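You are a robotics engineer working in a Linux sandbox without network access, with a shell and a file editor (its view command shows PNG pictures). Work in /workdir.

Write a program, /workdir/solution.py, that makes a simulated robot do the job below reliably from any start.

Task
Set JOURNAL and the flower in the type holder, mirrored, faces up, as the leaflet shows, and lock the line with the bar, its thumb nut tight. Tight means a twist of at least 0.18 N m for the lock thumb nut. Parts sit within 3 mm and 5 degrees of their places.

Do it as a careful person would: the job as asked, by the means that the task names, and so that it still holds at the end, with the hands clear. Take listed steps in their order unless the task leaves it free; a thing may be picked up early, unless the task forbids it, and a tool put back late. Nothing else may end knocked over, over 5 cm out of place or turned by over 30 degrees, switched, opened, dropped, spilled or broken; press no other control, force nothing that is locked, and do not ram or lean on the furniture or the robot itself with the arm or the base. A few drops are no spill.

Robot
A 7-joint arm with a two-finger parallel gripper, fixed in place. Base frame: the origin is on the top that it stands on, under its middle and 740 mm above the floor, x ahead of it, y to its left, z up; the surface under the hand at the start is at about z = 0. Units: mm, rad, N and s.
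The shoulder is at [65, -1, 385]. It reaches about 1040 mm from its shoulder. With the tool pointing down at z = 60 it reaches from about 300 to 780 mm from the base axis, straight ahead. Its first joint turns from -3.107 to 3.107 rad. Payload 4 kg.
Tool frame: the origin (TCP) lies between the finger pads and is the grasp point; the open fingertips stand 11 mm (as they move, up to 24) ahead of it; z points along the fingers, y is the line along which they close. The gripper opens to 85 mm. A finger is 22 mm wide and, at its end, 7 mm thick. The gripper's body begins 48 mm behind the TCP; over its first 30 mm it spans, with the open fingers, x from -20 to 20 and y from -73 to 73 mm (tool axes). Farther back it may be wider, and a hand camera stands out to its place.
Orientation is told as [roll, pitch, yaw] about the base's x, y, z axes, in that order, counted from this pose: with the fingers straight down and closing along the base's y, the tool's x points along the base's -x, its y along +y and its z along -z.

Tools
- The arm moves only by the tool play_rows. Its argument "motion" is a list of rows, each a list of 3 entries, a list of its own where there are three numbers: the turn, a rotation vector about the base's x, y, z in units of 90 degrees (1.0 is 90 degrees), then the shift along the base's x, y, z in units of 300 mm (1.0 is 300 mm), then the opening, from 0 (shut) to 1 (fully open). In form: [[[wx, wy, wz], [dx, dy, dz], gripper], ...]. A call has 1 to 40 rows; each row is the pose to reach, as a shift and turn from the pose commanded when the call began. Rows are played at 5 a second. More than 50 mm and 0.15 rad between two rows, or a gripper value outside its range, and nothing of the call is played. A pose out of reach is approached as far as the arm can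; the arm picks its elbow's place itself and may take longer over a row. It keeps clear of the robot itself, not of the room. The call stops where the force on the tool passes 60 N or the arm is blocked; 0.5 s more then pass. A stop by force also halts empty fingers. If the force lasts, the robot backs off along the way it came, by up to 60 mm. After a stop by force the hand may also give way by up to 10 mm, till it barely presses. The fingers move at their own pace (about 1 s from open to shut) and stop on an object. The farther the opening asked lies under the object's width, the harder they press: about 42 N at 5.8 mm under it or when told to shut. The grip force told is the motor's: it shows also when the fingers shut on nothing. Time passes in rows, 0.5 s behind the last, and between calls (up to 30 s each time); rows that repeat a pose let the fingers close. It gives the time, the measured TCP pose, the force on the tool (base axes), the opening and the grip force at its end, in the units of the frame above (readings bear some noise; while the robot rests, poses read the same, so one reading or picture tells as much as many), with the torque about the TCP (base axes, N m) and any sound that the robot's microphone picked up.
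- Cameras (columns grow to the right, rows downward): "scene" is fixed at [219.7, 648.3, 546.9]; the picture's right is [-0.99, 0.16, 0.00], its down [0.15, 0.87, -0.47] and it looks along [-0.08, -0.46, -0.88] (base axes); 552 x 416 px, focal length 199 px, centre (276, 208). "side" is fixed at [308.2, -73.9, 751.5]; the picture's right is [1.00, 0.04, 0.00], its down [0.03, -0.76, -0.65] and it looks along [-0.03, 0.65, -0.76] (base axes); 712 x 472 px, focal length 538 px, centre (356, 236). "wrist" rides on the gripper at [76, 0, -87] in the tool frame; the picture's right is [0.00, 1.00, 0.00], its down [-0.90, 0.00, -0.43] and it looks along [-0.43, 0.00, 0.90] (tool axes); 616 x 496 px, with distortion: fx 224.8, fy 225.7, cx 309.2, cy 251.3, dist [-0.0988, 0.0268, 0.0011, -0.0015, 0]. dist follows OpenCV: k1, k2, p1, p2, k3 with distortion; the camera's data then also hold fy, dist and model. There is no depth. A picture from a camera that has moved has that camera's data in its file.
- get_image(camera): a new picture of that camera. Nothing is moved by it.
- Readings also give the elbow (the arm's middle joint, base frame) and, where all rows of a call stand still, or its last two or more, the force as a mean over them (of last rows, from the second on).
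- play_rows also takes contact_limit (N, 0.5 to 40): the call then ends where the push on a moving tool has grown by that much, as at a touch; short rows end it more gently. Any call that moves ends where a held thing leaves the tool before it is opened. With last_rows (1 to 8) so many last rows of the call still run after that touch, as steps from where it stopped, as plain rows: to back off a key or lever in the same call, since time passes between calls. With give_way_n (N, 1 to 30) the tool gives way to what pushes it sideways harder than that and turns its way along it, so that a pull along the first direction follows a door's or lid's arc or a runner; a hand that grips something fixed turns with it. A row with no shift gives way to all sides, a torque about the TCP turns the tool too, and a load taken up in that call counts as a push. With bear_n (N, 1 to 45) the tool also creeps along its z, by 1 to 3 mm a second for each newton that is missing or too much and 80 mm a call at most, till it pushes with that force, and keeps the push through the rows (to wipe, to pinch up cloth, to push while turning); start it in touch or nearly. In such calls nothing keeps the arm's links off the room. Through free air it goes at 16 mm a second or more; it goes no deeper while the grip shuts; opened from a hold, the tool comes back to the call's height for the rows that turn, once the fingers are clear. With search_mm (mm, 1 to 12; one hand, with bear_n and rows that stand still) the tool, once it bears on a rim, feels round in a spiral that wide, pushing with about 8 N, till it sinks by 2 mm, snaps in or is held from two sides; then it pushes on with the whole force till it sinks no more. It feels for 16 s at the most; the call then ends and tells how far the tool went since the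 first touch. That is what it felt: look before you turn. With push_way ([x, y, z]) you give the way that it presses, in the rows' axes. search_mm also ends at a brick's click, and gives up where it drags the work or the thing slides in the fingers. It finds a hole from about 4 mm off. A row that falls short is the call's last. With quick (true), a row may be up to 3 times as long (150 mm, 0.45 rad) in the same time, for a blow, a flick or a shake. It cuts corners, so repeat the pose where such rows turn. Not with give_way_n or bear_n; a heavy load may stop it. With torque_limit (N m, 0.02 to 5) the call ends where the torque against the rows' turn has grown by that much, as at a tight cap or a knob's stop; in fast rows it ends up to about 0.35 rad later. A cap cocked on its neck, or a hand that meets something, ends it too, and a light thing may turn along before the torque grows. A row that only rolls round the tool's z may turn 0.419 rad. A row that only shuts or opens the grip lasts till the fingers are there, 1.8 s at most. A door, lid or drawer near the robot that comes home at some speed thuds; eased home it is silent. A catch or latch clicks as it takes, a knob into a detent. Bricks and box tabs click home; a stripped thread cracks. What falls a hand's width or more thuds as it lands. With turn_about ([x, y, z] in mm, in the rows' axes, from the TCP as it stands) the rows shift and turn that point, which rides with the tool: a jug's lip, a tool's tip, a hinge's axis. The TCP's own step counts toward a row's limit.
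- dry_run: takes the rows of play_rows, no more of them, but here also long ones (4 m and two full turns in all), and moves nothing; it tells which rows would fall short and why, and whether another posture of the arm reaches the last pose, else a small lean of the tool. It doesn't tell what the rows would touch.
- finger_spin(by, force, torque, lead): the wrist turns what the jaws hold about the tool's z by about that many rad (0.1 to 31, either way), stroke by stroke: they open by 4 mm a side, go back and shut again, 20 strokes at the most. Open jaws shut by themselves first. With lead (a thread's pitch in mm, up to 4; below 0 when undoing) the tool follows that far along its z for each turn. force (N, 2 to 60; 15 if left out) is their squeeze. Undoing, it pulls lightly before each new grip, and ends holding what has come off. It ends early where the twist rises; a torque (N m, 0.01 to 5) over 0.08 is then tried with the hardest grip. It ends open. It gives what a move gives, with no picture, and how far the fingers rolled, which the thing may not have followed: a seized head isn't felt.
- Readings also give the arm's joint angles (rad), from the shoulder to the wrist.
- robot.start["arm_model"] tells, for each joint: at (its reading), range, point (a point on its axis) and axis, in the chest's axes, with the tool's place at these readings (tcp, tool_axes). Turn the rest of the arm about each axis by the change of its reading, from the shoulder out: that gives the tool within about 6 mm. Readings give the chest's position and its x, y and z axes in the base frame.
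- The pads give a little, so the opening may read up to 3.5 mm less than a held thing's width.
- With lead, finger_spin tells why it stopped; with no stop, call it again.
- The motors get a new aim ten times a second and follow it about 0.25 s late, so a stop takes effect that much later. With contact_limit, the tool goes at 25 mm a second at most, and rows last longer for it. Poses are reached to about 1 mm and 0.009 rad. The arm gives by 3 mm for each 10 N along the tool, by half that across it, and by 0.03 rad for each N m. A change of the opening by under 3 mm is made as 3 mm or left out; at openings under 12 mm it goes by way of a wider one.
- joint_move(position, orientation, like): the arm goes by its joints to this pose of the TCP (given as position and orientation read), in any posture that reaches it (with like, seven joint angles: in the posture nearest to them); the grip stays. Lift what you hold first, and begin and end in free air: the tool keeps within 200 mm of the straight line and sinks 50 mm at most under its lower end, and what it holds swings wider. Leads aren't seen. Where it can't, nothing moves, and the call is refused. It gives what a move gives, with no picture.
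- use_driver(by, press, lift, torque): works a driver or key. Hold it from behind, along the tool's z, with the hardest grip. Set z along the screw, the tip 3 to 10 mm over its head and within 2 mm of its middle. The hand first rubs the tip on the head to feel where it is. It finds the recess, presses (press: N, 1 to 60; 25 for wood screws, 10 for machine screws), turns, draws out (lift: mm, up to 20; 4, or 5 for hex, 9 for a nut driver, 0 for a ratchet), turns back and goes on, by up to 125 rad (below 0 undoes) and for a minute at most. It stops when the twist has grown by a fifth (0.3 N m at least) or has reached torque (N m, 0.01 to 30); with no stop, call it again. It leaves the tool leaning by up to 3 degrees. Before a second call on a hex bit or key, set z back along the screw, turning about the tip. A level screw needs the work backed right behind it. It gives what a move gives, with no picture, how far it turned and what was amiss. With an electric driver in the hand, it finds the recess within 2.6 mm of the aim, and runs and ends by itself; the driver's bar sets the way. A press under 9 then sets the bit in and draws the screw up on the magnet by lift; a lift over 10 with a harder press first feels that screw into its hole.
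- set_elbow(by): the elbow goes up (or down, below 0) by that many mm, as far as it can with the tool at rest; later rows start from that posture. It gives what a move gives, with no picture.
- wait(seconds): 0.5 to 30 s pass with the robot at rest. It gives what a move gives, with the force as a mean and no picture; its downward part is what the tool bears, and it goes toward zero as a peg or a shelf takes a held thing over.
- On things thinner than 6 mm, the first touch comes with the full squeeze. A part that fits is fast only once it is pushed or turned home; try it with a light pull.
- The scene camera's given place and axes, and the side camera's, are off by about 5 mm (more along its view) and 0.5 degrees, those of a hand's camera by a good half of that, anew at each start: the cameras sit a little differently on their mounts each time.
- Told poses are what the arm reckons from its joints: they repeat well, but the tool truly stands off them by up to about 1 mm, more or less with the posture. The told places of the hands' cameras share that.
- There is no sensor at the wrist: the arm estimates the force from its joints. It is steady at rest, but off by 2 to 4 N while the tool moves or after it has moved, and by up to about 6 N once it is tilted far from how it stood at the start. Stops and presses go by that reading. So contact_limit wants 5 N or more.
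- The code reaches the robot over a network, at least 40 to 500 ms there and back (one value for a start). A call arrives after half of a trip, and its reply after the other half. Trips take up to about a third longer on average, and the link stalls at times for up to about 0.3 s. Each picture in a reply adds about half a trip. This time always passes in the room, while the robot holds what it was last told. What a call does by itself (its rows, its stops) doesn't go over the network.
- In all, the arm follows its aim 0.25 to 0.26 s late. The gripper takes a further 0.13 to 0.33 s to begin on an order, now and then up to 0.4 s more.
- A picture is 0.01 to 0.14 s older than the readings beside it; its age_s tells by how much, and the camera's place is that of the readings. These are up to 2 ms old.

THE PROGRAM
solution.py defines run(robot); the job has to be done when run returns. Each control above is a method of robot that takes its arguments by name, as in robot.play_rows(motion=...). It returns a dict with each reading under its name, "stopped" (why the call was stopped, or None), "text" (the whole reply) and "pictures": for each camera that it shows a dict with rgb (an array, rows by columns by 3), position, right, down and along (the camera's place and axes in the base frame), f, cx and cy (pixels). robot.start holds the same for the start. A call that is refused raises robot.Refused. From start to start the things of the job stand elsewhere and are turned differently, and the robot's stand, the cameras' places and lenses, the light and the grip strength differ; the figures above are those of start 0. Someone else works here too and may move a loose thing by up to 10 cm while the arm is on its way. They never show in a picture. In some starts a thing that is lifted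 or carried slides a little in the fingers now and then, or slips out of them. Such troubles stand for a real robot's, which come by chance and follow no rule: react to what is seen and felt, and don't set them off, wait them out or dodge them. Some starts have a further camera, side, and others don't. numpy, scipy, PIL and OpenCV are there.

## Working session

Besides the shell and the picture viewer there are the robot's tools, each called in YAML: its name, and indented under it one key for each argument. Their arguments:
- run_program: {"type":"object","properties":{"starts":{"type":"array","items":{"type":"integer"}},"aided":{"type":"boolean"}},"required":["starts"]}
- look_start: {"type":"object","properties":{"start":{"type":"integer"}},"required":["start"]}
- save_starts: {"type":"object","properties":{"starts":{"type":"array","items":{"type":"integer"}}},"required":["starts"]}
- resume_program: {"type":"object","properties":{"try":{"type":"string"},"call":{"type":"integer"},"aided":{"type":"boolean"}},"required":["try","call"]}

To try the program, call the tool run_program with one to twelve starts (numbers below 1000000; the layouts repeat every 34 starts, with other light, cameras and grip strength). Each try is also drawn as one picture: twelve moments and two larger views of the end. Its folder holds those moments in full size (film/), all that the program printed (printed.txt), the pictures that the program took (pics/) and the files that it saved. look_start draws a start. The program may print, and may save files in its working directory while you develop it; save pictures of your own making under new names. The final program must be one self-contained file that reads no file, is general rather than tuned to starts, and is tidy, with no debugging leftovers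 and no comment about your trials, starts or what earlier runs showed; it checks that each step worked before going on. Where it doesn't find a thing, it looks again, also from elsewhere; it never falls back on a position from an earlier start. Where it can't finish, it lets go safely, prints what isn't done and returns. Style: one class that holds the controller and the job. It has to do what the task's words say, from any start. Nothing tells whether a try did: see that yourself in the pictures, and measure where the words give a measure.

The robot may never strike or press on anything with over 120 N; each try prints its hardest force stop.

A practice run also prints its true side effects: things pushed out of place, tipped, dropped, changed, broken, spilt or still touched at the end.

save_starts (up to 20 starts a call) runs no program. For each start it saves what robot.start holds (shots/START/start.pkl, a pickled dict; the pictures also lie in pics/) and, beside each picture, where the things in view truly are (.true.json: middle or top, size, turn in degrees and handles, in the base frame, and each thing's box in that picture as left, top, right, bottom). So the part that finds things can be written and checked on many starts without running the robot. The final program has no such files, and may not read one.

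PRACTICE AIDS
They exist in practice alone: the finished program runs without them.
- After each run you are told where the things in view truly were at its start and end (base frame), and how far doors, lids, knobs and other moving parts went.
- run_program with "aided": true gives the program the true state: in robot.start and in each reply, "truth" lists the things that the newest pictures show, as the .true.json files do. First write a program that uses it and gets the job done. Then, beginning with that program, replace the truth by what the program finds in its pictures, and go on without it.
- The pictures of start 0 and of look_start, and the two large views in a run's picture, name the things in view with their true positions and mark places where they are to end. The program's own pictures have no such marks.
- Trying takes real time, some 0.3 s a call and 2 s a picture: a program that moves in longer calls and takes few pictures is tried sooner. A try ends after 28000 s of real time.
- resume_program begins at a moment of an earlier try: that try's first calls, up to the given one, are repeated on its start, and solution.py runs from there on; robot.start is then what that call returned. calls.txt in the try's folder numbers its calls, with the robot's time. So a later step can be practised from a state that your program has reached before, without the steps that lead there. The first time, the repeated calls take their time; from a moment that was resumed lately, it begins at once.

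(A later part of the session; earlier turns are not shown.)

run_program:
  starts: [680001,690646,701291,711936,722581,733226,743871,754516,765161,775806,786451,797062]

```text
start 680001: the program ran to its end; ended at 834 s after 328 calls; force stops 0; side effects: none; picture: runs/057_start680001/film.png
truly, at the start (base frame, mm): letter j type middle [802.0, 202.0, 17.0], turned -30.0 degrees; letter o type middle [738.0, 184.0, 17.0], turned -30.0 degrees; letter u type middle [674.0, 166.0, 17.0], turned -30.0 degrees; letter r type middle [778.0, 161.0, 17.0], turned -30.0 degrees; letter n type middle [699.0, 207.0, 17.0], turned -30.0 degrees; letter a type middle [683.0, 272.0, 17.0], turned -30.0 degrees; letter l type middle [659.0, 231.0, 17.0], turned -30.0 degrees; flower type middle [714.0, 143.0, 17.0], turned -30.0 degrees; lock bar middle [263.0, 191.0, 5.0], turned 122.0 degrees; lock thumb nut middle [291.0, 286.0, 6.0], turned -11.0 degrees; letter t type middle [635.0, 189.0, 17.0], turned -30.0 degrees; type case middle [718.0, 196.0, 6.0], turned -30.0 degrees; letter d type middle [723.0, 249.0, 17.0], turned -30.0 degrees; letter e type middle [763.0, 225.0, 17.0], turned -30.0 degrees
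truly, at the end (base frame, mm): letter j type middle [532.0, 207.0, 52.0], turned 0.0 degrees; letter o type middle [518.0, 206.0, 52.0], turned 0.0 degrees; letter u type middle [503.0, 206.0, 52.0], turned 0.0 degrees; letter r type middle [488.0, 206.0, 52.0], turned 0.0 degrees; letter n type middle [473.0, 207.0, 52.0], turned 0.0 degrees; letter a type middle [456.0, 206.0, 52.0], turned 0.0 degrees; letter l type middle [441.0, 207.0, 52.0], turned 0.0 degrees; flower type middle [425.0, 207.0, 52.0], turned 0.0 degrees; lock bar middle [384.0, 206.0, 44.0], turned 0.0 degrees; lock thumb nut middle [375.0, 206.0, 55.0], turned 27.0 degrees; leaflet middle [459.0, 457.0, 133.0], turned -7.0 degrees; letter t type middle [635.0, 189.0, 17.0], turned -30.0 degrees; letter d type middle [723.0, 249.0, 17.0], turned -30.0 degrees; type case middle [718.0, 196.0, 6.0], turned -30.0 degrees; letter e type middle [763.0, 225.0, 17.0], turned -30.0 degrees

start 690646: the program ran to its end; ended at 707 s after 293 calls; force stops 0; side effects: none; picture: runs/057_start690646/film.png
truly, at the start (base frame, mm): letter j type middle [711.0, 194.0, 17.0], turned -29.0 degrees; letter o type middle [648.0, 175.0, 17.0], turned -29.0 degrees; letter u type middle [584.0, 156.0, 17.0], turned -29.0 degrees; letter r type middle [688.0, 152.0, 17.0], turned -29.0 degrees; letter n type middle [608.0, 198.0, 17.0], turned -29.0 degrees; letter a type middle [591.0, 262.0, 17.0], turned -29.0 degrees; letter l type middle [568.0, 220.0, 17.0], turned -29.0 degrees; flower type middle [624.0, 133.0, 17.0], turned -29.0 degrees; lock bar middle [355.0, 157.0, 5.0], turned -17.0 degrees; lock thumb nut middle [303.0, 360.0, 6.0], turned 114.0 degrees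; leaflet middle [457.0, 599.0, 133.0], turned -1.0 degrees; foil proof board middle [40.0, 486.0, 2.0], turned 6.0 degrees
truly, at the end (base frame, mm): letter j type middle [482.0, 256.0, 52.0], turned 0.0 degrees; letter o type middle [468.0, 256.0, 52.0], turned 0.0 degrees; letter u type middle [453.0, 256.0, 52.0], turned 0.0 degrees; letter r type middle [438.0, 256.0, 52.0], turned 0.0 degrees; letter n type middle [422.0, 256.0, 52.0], turned 0.0 degrees; letter a type middle [406.0, 256.0, 52.0], turned 1.0 degrees; letter l type middle [391.0, 256.0, 52.0], turned 0.0 degrees; flower type middle [375.0, 256.0, 52.0], turned 0.0 degrees; lock bar middle [334.0, 256.0, 44.0], turned 0.0 degrees; lock thumb nut middle [325.0, 256.0, 55.0], turned 138.0 degrees; letter t type middle [544.0, 178.0, 17.0], turned -29.0 degrees; letter d type middle [631.0, 239.0, 17.0], turned -29.0 degrees; type case middle [628.0, 186.0, 6.0], turned -29.0 degrees; letter e type middle [671.0, 217.0, 17.0], turned -29.0 degrees; leaflet middle [457.0, 599.0, 133.0], turned -1.0 degrees

start 701291: the program ran to its end; ended at 756 s after 321 calls; force stops 0; side effects: none; picture: runs/057_start701291/film.png
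truly, at the start (base frame, mm): letter j type middle [776.0, 308.0, 17.0], turned 5.0 degrees; letter o type middle [734.0, 256.0, 17.0], turned 5.0 degrees; letter u type middle [692.0, 204.0, 17.0], turned 5.0 degrees; letter r type middle [780.0, 260.0, 17.0], turned 5.0 degrees; letter n type middle [688.0, 252.0, 17.0], turned 5.0 degrees; letter a type middle [639.0, 296.0, 17.0], turned 5.0 degrees; letter l type middle [643.0, 249.0, 17.0], turned 5.0 degrees; flower type middle [738.0, 208.0, 17.0], turned 5.0 degrees; lock bar middle [194.0, 326.0, 5.0], turned -140.0 degrees; lock thumb nut middle [420.0, 180.0, 6.0], turned 142.0 degrees; letter t type middle [646.0, 201.0, 17.0], turned 5.0 degrees
truly, at the end (base frame, mm): letter j type middle [532.0, 256.0, 52.0], turned 0.0 degrees; letter o type middle [518.0, 256.0, 52.0], turned 0.0 degrees; letter u type middle [503.0, 256.0, 52.0], turned 0.0 degrees; letter r type middle [488.0, 256.0, 52.0], turned 0.0 degrees; letter n type middle [473.0, 256.0, 52.0], turned 0.0 degrees; letter a type middle [456.0, 256.0, 52.0], turned 0.0 degrees; letter l type middle [441.0, 256.0, 52.0], turned 0.0 degrees; flower type middle [425.0, 256.0, 52.0], turned 0.0 degrees; lock bar middle [384.0, 256.0, 44.0], turned 0.0 degrees; lock thumb nut middle [375.0, 256.0, 55.0], turned -161.0 degrees; letter t type middle [646.0, 201.0, 17.0], turned 5.0 degrees; letter d type middle [684.0, 300.0, 17.0], turned 5.0 degrees; leaflet middle [574.0, 535.0, 133.0], turned 15.0 degrees; type case middle [711.0, 254.0, 6.0], turned 5.0 degrees; letter e type middle [730.0, 304.0, 17.0], turned 5.0 degrees

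start 711936: the program ran to its end; ended at 764 s after 326 calls; force stops 0; side effects: none; picture: runs/057_start711936/film.png
truly, at the start (base frame, mm): letter j type middle [681.0, 207.0, 17.0], turned 32.0 degrees; letter o type middle [668.0, 142.0, 17.0], turned 32.0 degrees; letter u type middle [654.0, 77.0, 17.0], turned 32.0 degrees; letter r type middle [707.0, 167.0, 17.0], turned 32.0 degrees; letter n type middle [629.0, 118.0, 17.0], turned 32.0 degrees; letter a type middle [564.0, 134.0, 17.0], turned 32.0 degrees; letter l type middle [590.0, 93.0, 17.0], turned 32.0 degrees; flower type middle [693.0, 102.0, 17.0], turned 32.0 degrees; lock bar middle [224.0, 305.0, 5.0], turned -141.0 degrees; lock thumb nut middle [530.0, 346.0, 6.0], turned -4.0 degrees; letter d type middle [603.0, 158.0, 17.0], turned 32.0 degrees; letter e type middle [642.0, 183.0, 17.0], turned 32.0 degrees; letter t type middle [615.0, 53.0, 17.0], turned 32.0 degrees; type case middle [648.0, 130.0, 6.0], turned 32.0 degrees; leaflet middle [528.0, 558.0, 133.0], turned -12.0 degrees
truly, at the end (base frame, mm): letter j type middle [532.0, 256.0, 52.0], turned 0.0 degrees; letter o type middle [518.0, 256.0, 52.0], turned 0.0 degrees; letter u type middle [502.0, 257.0, 52.0], turned 0.0 degrees; letter r type middle [488.0, 256.0, 52.0], turned 0.0 degrees; letter n type middle [472.0, 257.0, 52.0], turned 0.0 degrees; letter a type middle [456.0, 256.0, 52.0], turned 0.0 degrees; letter l type middle [441.0, 256.0, 52.0], turned 0.0 degrees; flower type middle [425.0, 256.0, 52.0], turned 0.0 degrees; lock bar middle [384.0, 256.0, 44.0], turned 0.0 degrees; lock thumb nut middle [375.0, 256.0, 55.0], turned 59.0 degrees; letter d type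 middle [603.0, 158.0, 17.0], turned 32.0 degrees; letter e type middle [642.0, 183.0, 17.0], turned 32.0 degrees; type case middle [648.0, 130.0, 6.0], turned 32.0 degrees; leaflet middle [528.0, 558.0, 133.0], turned -12.0 degrees; letter t type middle [615.0, 53.0, 17.0], turned 32.0 degrees

start 722581: the program ran to its end; ended at 834 s after 328 calls; force stops 0; side effects: none; picture: runs/057_start722581/film.png
truly, at the start (base frame, mm): letter j type middle [809.0, 135.0, 17.0], turned -36.0 degrees; letter o type middle [744.0, 124.0, 17.0], turned -36.0 degrees; letter u type middle [678.0, 112.0, 17.0], turned -36.0 degrees; letter r type middle [781.0, 96.0, 17.0], turned -36.0 degrees; letter n type middle [707.0, 151.0, 17.0], turned -36.0 degrees; letter a type middle [698.0, 217.0, 17.0], turned -36.0 degrees; letter l type middle [670.0, 178.0, 17.0], turned -36.0 degrees; flower type middle [715.0, 85.0, 17.0], turned -36.0 degrees; lock bar middle [275.0, 313.0, 5.0], turned -46.0 degrees; lock thumb nut middle [239.0, 51.0, 6.0], turned -1.0 degrees; letter t type middle [641.0, 140.0, 17.0], turned -36.0 degrees; leaflet middle [544.0, 489.0, 133.0], turned -5.0 degrees; letter d type middle [735.0, 190.0, 17.0], turned -36.0 degrees; type case middle [725.0, 137.0, 6.0], turned -36.0 degrees; letter e type middle [772.0, 162.0, 17.0], turned -36.0 degrees
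truly, at the end (base frame, mm): letter j type middle [532.0, 156.0, 52.0], turned 0.0 degrees; letter o type middle [518.0, 156.0, 52.0], turned 0.0 degrees; letter u type middle [503.0, 156.0, 52.0], turned 0.0 degrees; letter r type middle [488.0, 156.0, 52.0], turned 0.0 degrees; letter n type middle [473.0, 156.0, 52.0], turned 0.0 degrees; letter a type middle [456.0, 156.0, 52.0], turned 0.0 degrees; letter l type middle [441.0, 156.0, 52.0], turned 0.0 degrees; flower type middle [425.0, 156.0, 52.0], turned 0.0 degrees; lock bar middle [385.0, 156.0, 44.0], turned 0.0 degrees; lock thumb nut middle [375.0, 156.0, 55.0], turned 57.0 degrees; letter t type middle [641.0, 140.0, 17.0], turned -36.0 degrees; type case middle [725.0, 137.0, 6.0], turned -36.0 degrees; letter d type middle [735.0, 190.0, 17.0], turned -36.0 degrees; leaflet middle [544.0, 489.0, 133.0], turned -5.0 degrees; letter e type middle [772.0, 162.0, 17.0], turned -36.0 degrees

start 733226: the program ran to its end; ended at 936 s after 481 calls; force stops 0; side effects: none; picture: runs/057_start733226/film.png
truly, at the start (base frame, mm): letter j type middle [759.0, -101.0, 17.0], turned 24.0 degrees; letter o type middle [737.0, -164.0, 17.0], turned 24.0 degrees; letter u type middle [714.0, -226.0, 17.0], turned 24.0 degrees; letter r type middle [779.0, -145.0, 17.0], turned 24.0 degrees; letter n type middle [694.0, -182.0, 17.0], turned 24.0 degrees; letter a type middle [633.0, -157.0, 17.0], turned 24.0 degrees; letter l type middle [652.0, -201.0, 17.0], turned 24.0 degrees; flower type middle [756.0, -208.0, 17.0], turned 24.0 degrees; lock bar middle [532.0, -135.0, 5.0], turned 48.0 degrees; lock thumb nut middle [260.0, -91.0, 6.0], turned -42.0 degrees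; letter d type middle [675.0, -138.0, 17.0], turned 24.0 degrees; letter t type middle [672.0, -245.0, 17.0], turned 24.0 degrees; letter e type middle [717.0, -120.0, 17.0], turned 24.0 degrees; type case middle [716.0, -173.0, 6.0], turned 24.0 degrees
truly, at the end (base frame, mm): letter j type middle [632.0, -43.0, 52.0], turned 0.0 degrees; letter o type middle [618.0, -44.0, 52.0], turned 0.0 degrees; letter u type middle [602.0, -43.0, 52.0], turned 0.0 degrees; letter r type middle [588.0, -43.0, 52.0], turned 0.0 degrees; letter n type middle [573.0, -43.0, 52.0], turned 0.0 degrees; letter a type middle [556.0, -43.0, 52.0], turned 0.0 degrees; letter l type middle [541.0, -43.0, 52.0], turned 0.0 degrees; flower type middle [525.0, -43.0, 52.0], turned 0.0 degrees; lock bar middle [485.0, -44.0, 44.0], turned 0.0 degrees; lock thumb nut middle [475.0, -44.0, 55.0], turned 29.0 degrees; letter d type middle [675.0, -138.0, 17.0], turned 24.0 degrees; letter e type middle [717.0, -120.0, 17.0], turned 24.0 degrees; type case middle [716.0, -173.0, 6.0], turned 24.0 degrees; letter t type middle [672.0, -245.0, 17.0], turned 24.0 degrees; leaflet middle [677.0, 280.0, 133.0], turned 7.0 degrees
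A part has slipped from the fingers; looking for it.
A part has slipped from the fingers; looking for it.
A part has slipped from the fingers; looking for it.
A part has slipped from the fingers; looking for it.
A part has slipped from the fingers; looking for it.
A part has slipped from the fingers; looking for it.

start 743871: the program ran to its end; ended at 769 s after 289 calls; force stops 0; side effects: none; picture: runs/057_start743871/film.png
truly, at the start (base frame, mm): letter j type middle [791.0, 242.0, 17.0], turned 12.0 degrees; letter o type middle [755.0, 186.0, 17.0], turned 12.0 degrees; letter u type middle [720.0, 130.0, 17.0], turned 12.0 degrees; letter r type middle [800.0, 195.0, 17.0], turned 12.0 degrees; letter n type middle [710.0, 177.0, 17.0], turned 12.0 degrees; letter a type middle [655.0, 215.0, 17.0], turned 12.0 degrees; letter l type middle [665.0, 168.0, 17.0], turned 12.0 degrees; flower type middle [765.0, 139.0, 17.0], turned 12.0 degrees; lock bar middle [220.0, 321.0, 5.0], turned 75.0 degrees; lock thumb nut middle [342.0, 74.0, 6.0], turned -50.0 degrees; letter t type middle [675.0, 121.0, 17.0], turned 12.0 degrees; letter d type middle [701.0, 224.0, 17.0], turned 12.0 degrees; type case middle [733.0, 181.0, 6.0], turned 12.0 degrees; leaflet middle [536.0, 543.0, 133.0], turned -16.0 degrees; letter e type middle [746.0, 233.0, 17.0], turned 12.0 degrees
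truly, at the end (base frame, mm): letter j type middle [532.0, 256.0, 52.0], turned 0.0 degrees; letter o type middle [518.0, 256.0, 52.0], turned 0.0 degrees; letter u type middle [502.0, 256.0, 52.0], turned 0.0 degrees; letter r type middle [488.0, 256.0, 52.0], turned 0.0 degrees; letter n type middle [473.0, 256.0, 52.0], turned 0.0 degrees; letter a type middle [457.0, 256.0, 52.0], turned 0.0 degrees; letter l type middle [442.0, 256.0, 52.0], turned 0.0 degrees; flower type middle [426.0, 256.0, 52.0], turned 0.0 degrees; lock bar middle [385.0, 256.0, 44.0], turned 0.0 degrees; lock thumb nut middle [375.0, 256.0, 55.0], turned 76.0 degrees; leaflet middle [536.0, 543.0, 133.0], turned -16.0 degrees; letter d type middle [701.0, 224.0, 17.0], turned 12.0 degrees; letter t type middle [675.0, 121.0, 17.0], turned 12.0 degrees; letter e type middle [746.0, 233.0, 17.0], turned 12.0 degrees; type case middle [733.0, 181.0, 6.0], turned 12.0 degrees

start 754516: the program ran to its end; ended at 729 s after 307 calls; force stops 0; side effects: none; picture: runs/057_start754516/film.png
truly, at the start (base frame, mm): letter j type middle [730.0, 86.0, 17.0], turned 3.0 degrees; letter o type middle [687.0, 36.0, 17.0], turned 3.0 degrees; letter u type middle [643.0, -15.0, 17.0], turned 3.0 degrees; letter r type middle [733.0, 38.0, 17.0], turned 3.0 degrees; letter n type middle [641.0, 33.0, 17.0], turned 3.0 degrees; letter a type middle [592.0, 78.0, 17.0], turned 3.0 degrees; letter l type middle [595.0, 30.0, 17.0], turned 3.0 degrees; flower type middle [689.0, -12.0, 17.0], turned 3.0 degrees; lock bar middle [329.0, 65.0, 5.0], turned 177.0 degrees; lock thumb nut middle [391.0, -11.0, 6.0], turned 5.0 degrees; leaflet middle [444.0, 367.0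, 133.0], turned -6.0 degrees
truly, at the end (base frame, mm): letter j type middle [482.0, 156.0, 52.0], turned 0.0 degrees; letter o type middle [468.0, 156.0, 52.0], turned 0.0 degrees; letter u type middle [452.0, 156.0, 52.0], turned 0.0 degrees; letter r type middle [438.0, 156.0, 52.0], turned 0.0 degrees; letter n type middle [423.0, 156.0, 52.0], turned 0.0 degrees; letter a type middle [406.0, 156.0, 52.0], turned 0.0 degrees; letter l type middle [391.0, 156.0, 52.0], turned 0.0 degrees; flower type middle [375.0, 156.0, 52.0], turned 0.0 degrees; lock bar middle [335.0, 156.0, 44.0], turned 0.0 degrees; lock thumb nut middle [325.0, 156.0, 55.0], turned 82.0 degrees; leaflet middle [444.0, 367.0, 133.0], turned -6.0 degrees; letter d type middle [638.0, 81.0, 17.0], turned 3.0 degrees; letter t type middle [597.0, -18.0, 17.0], turned 3.0 degrees; letter e type middle [684.0, 83.0, 17.0], turned 3.0 degrees; type case middle [664.0, 34.0, 6.0], turned 3.0 degrees
A part has slipped from the fingers; looking for it.

start 765161: the program ran to its end; ended at 886 s after 419 calls; force stops 0; side effects: none; picture: runs/057_start765161/film.png
truly, at the start (base frame, mm): letter j type middle [798.0, 253.0, 17.0], turned 17.0 degrees; letter o type middle [768.0, 194.0, 17.0], turned 17.0 degrees; letter u type middle [739.0, 134.0, 17.0], turned 17.0 degrees; letter r type middle [812.0, 207.0, 17.0], turned 17.0 degrees; letter n type middle [724.0, 180.0, 17.0], turned 17.0 degrees; letter a type middle [666.0, 213.0, 17.0], turned 17.0 degrees; letter l type middle [680.0, 167.0, 17.0], turned 17.0 degrees; flower type middle [782.0, 148.0, 17.0], turned 17.0 degrees; lock bar middle [262.0, 247.0, 5.0], turned 163.0 degrees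; lock thumb nut middle [241.0, 343.0, 6.0], turned -164.0 degrees; letter t type middle [695.0, 121.0, 17.0], turned 17.0 degrees
truly, at the end (base frame, mm): letter j type middle [532.0, 206.0, 52.0], turned 0.0 degrees; letter o type middle [518.0, 206.0, 52.0], turned 0.0 degrees; letter u type middle [503.0, 206.0, 52.0], turned 0.0 degrees; letter r type middle [488.0, 206.0, 52.0], turned 0.0 degrees; letter n type middle [473.0, 206.0, 52.0], turned 0.0 degrees; letter a type middle [457.0, 206.0, 52.0], turned 0.0 degrees; letter l type middle [441.0, 206.0, 52.0], turned 0.0 degrees; flower type middle [426.0, 206.0, 52.0], turned 0.0 degrees; lock bar middle [384.0, 206.0, 44.0], turned 0.0 degrees; lock thumb nut middle [375.0, 206.0, 55.0], turned -134.0 degrees; leaflet middle [502.0, 442.0, 133.0], turned -6.0 degrees; letter t type middle [695.0, 121.0, 17.0], turned 17.0 degrees; letter d type middle [710.0, 226.0, 17.0], turned 17.0 degrees; type case middle [746.0, 187.0, 6.0], turned 17.0 degrees; letter e type middle [754.0, 240.0, 17.0], turned 17.0 degrees
A part has slipped from the fingers; looking for it.
A part has slipped from the fingers; looking for it.
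A part has slipped from the fingers; looking for it.

start 775806: the program ran to its end; ended at 839 s after 416 calls; force stops 0; side effects: none; picture: runs/057_start775806/film.png
truly, at the start (base frame, mm): letter j type middle [765.0, 368.0, 17.0], turned -1.0 degrees; letter o type middle [718.0, 321.0, 17.0], turned -1.0 degrees; letter u type middle [671.0, 274.0, 17.0], turned -1.0 degrees; letter r type middle [764.0, 320.0, 17.0], turned -1.0 degrees; letter n type middle [672.0, 322.0, 17.0], turned -1.0 degrees; letter a type middle [627.0, 370.0, 17.0], turned -1.0 degrees; letter l type middle [626.0, 322.0, 17.0], turned -1.0 degrees; flower type middle [717.0, 273.0, 17.0], turned -1.0 degrees; lock bar middle [446.0, 381.0, 5.0], turned -39.0 degrees; lock thumb nut middle [160.0, 99.0, 6.0], turned -90.0 degrees; leaflet middle [433.0, 553.0, 133.0], turned -5.0 degrees; foil proof board middle [90.0, 486.0, 2.0], turned 6.0 degrees
truly, at the end (base frame, mm): letter j type middle [532.0, 257.0, 52.0], turned 0.0 degrees; letter o type middle [518.0, 257.0, 52.0], turned 0.0 degrees; letter u type middle [502.0, 256.0, 52.0], turned 0.0 degrees; letter r type middle [488.0, 257.0, 52.0], turned 0.0 degrees; letter n type middle [472.0, 257.0, 52.0], turned 0.0 degrees; letter a type middle [456.0, 256.0, 52.0], turned 0.0 degrees; letter l type middle [441.0, 256.0, 52.0], turned 0.0 degrees; flower type middle [425.0, 256.0, 52.0], turned 0.0 degrees; lock bar middle [385.0, 256.0, 44.0], turned 0.0 degrees; lock thumb nut middle [375.0, 256.0, 55.0], turned -35.0 degrees; letter t type middle [625.0, 274.0, 17.0], turned -1.0 degrees; leaflet middle [433.0, 553.0, 133.0], turned -5.0 degrees; letter d type middle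 [673.0, 370.0, 17.0], turned -1.0 degrees; type case middle [695.0, 321.0, 6.0], turned -1.0 degrees; letter e type middle [719.0, 369.0, 17.0], turned -1.0 degrees
A part has slipped from the fingers; looking for it.
A part has slipped from the fingers; looking for it.

start 786451: the program ran to its end; ended at 747 s after 321 calls; force stops 0; side effects: none; picture: runs/057_start786451/film.png
truly, at the start (base frame, mm): letter j type middle [684.0, 262.0, 17.0], turned 6.0 degrees; letter o type middle [643.0, 210.0, 17.0], turned 6.0 degrees; letter u type middle [602.0, 157.0, 17.0], turned 6.0 degrees; letter r type middle [689.0, 214.0, 17.0], turned 6.0 degrees; letter n type middle [598.0, 205.0, 17.0], turned 6.0 degrees; letter a type middle [547.0, 248.0, 17.0], turned 6.0 degrees; letter l type middle [552.0, 200.0, 17.0], turned 6.0 degrees; flower type middle [648.0, 162.0, 17.0], turned 6.0 degrees; lock bar middle [240.0, 256.0, 5.0], turned -67.0 degrees; lock thumb nut middle [189.0, 143.0, 6.0], turned 103.0 degrees; letter t type middle [557.0, 153.0, 17.0], turned 6.0 degrees; letter d type middle [593.0, 253.0, 17.0], turned 6.0 degrees; type case middle [620.0, 207.0, 6.0], turned 6.0 degrees; letter e type middle [639.0, 257.0, 17.0], turned 6.0 degrees; leaflet middle [362.0, 480.0, 133.0], turned 5.0 degrees
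truly, at the end (base frame, mm): letter j type middle [432.0, 156.0, 52.0], turned 0.0 degrees; letter o type middle [418.0, 156.0, 52.0], turned 0.0 degrees; letter u type middle [402.0, 156.0, 52.0], turned 0.0 degrees; letter r type middle [388.0, 156.0, 52.0], turned 0.0 degrees; letter n type middle [373.0, 156.0, 52.0], turned 0.0 degrees; letter a type middle [356.0, 156.0, 52.0], turned 0.0 degrees; letter l type middle [341.0, 157.0, 52.0], turned 0.0 degrees; flower type middle [325.0, 156.0, 52.0], turned 0.0 degrees; lock bar middle [284.0, 156.0, 44.0], turned 0.0 degrees; lock thumb nut middle [275.0, 156.0, 55.0], turned 109.0 degrees; letter t type middle [557.0, 153.0, 17.0], turned 6.0 degrees; letter d type middle [592.0, 253.0, 17.0], turned 6.0 degrees; leaflet middle [362.0, 480.0, 133.0], turned 5.0 degrees; type case middle [620.0, 207.0, 6.0], turned 6.0 degrees; letter e type middle [639.0, 257.0, 17.0], turned 6.0 degrees
A part has slipped from the fingers; looking for it.

start 797062: the program ran to its end; ended at 761 s after 307 calls; force stops 0; side effects: none; picture: runs/057_start797062/film.png
truly, at the start (base frame, mm): letter j type middle [385.0, 717.0, 17.0], turned 30.0 degrees; letter o type middle [369.0, 653.0, 17.0], turned 30.0 degrees; letter u type middle [353.0, 588.0, 17.0], turned 30.0 degrees; letter r type middle [409.0, 676.0, 17.0], turned 30.0 degrees; letter n type middle [329.0, 630.0, 17.0], turned 30.0 degrees; letter a type middle [265.0, 649.0, 17.0], turned 30.0 degrees; letter l type middle [289.0, 607.0, 17.0], turned 30.0 degrees; flower type middle [393.0, 611.0, 17.0], turned 30.0 degrees; lock bar middle [142.0, 234.0, 5.0], turned 85.0 degrees; lock thumb nut middle [75.0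, 278.0, 6.0], turned 124.0 degrees; letter t type middle [313.0, 565.0, 17.0], turned 30.0 degrees; letter d type middle [305.0, 672.0, 17.0], turned 30.0 degrees; type case middle [349.0, 641.0, 6.0], turned 30.0 degrees; leaflet middle [-15.0, 686.0, 133.0], turned 53.0 degrees; letter e type middle [345.0, 695.0, 17.0], turned 30.0 degrees
truly, at the end (base frame, mm): letter j type middle [160.0, 522.0, 52.0], turned 45.0 degrees; letter o type middle [150.0, 513.0, 52.0], turned 45.0 degrees; letter u type middle [139.0, 501.0, 52.0], turned 45.0 degrees; letter r type middle [129.0, 491.0, 52.0], turned 45.0 degrees; letter n type middle [118.0, 481.0, 52.0], turned 45.0 degrees; letter a type middle [106.0, 469.0, 52.0], turned 45.0 degrees; letter l type middle [95.0, 458.0, 52.0], turned 45.0 degrees; flower type middle [84.0, 447.0, 52.0], turned 45.0 degrees; lock bar middle [56.0, 418.0, 44.0], turned 45.0 degrees; lock thumb nut middle [49.0, 411.0, 55.0], turned -39.0 degrees; leaflet middle [-15.0, 686.0, 133.0], turned 53.0 degrees; letter t type middle [313.0, 565.0, 17.0], turned 30.0 degrees; letter d type middle [305.0, 672.0, 17.0], turned 30.0 degrees; type case middle [349.0, 641.0, 6.0], turned 30.0 degrees; letter e type middle [345.0, 695.0, 17.0], turned 30.0 degrees
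```

View /workdir/runs/057_start733226/film.png

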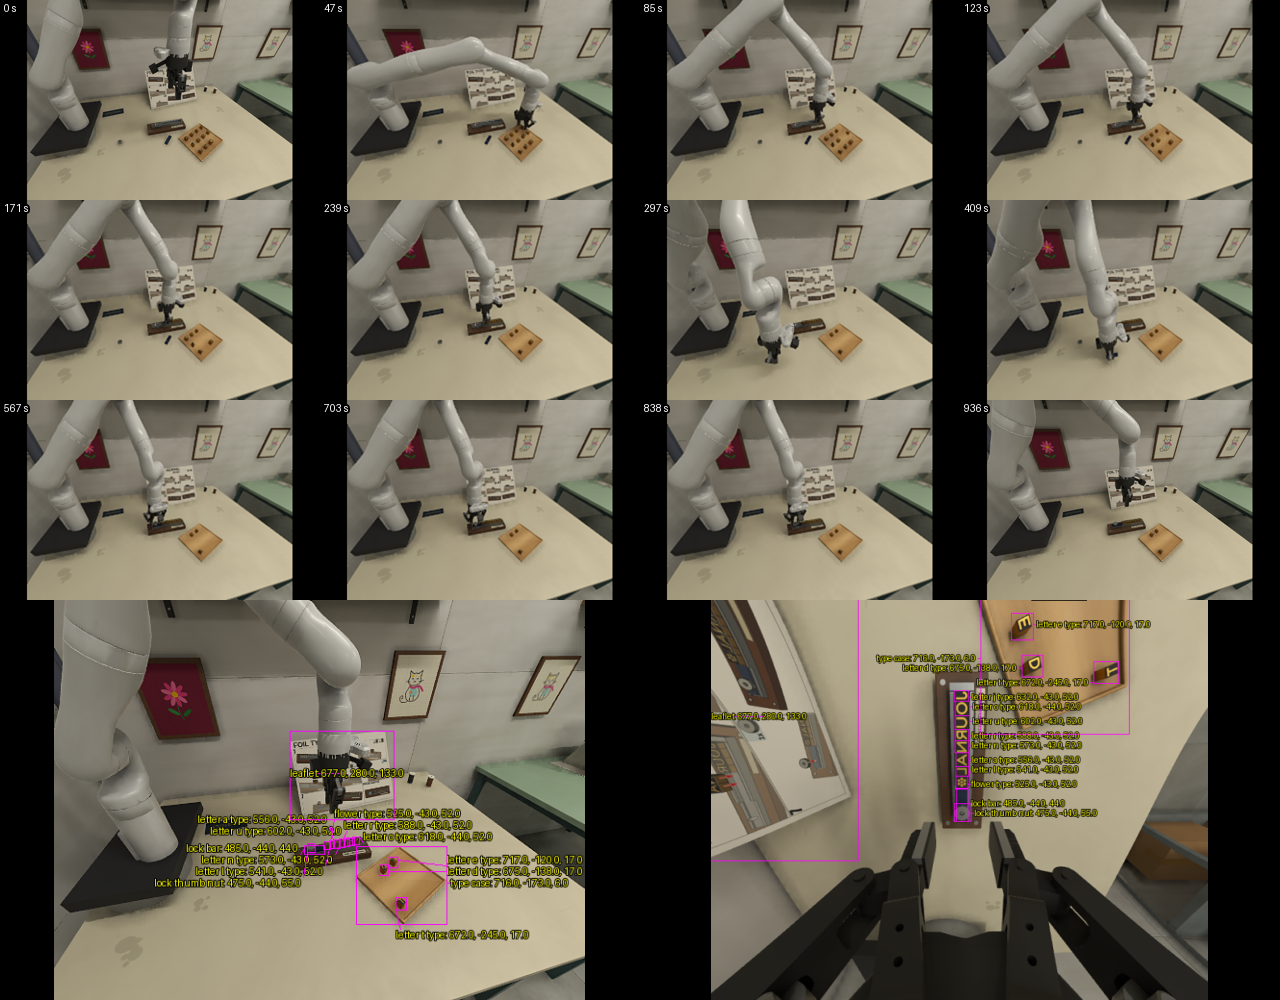

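```bash
cd /workdir && cmp solution.py runs/057_start733226/solution.py && cmp solution.py core.py && echo same; grep -c slipped runs/057*/printed.txt | tr '\n' ' '; echo; grep -hv slipped runs/057*/printed.txt | wc -l
```

```text
same
runs/057_start680001/printed.txt:0 runs/057_start690646/printed.txt:0 runs/057_start701291/printed.txt:0 runs/057_start711936/printed.txt:0 runs/057_start722581/printed.txt:0 runs/057_start733226/printed.txt:6 runs/057_start743871/printed.txt:0 runs/057_start754516/printed.txt:1 runs/057_start765161/printed.txt:3 runs/057_start775806/printed.txt:2 runs/057_start786451/printed.txt:1 runs/057_start797062/printed.txt:0 
0
```

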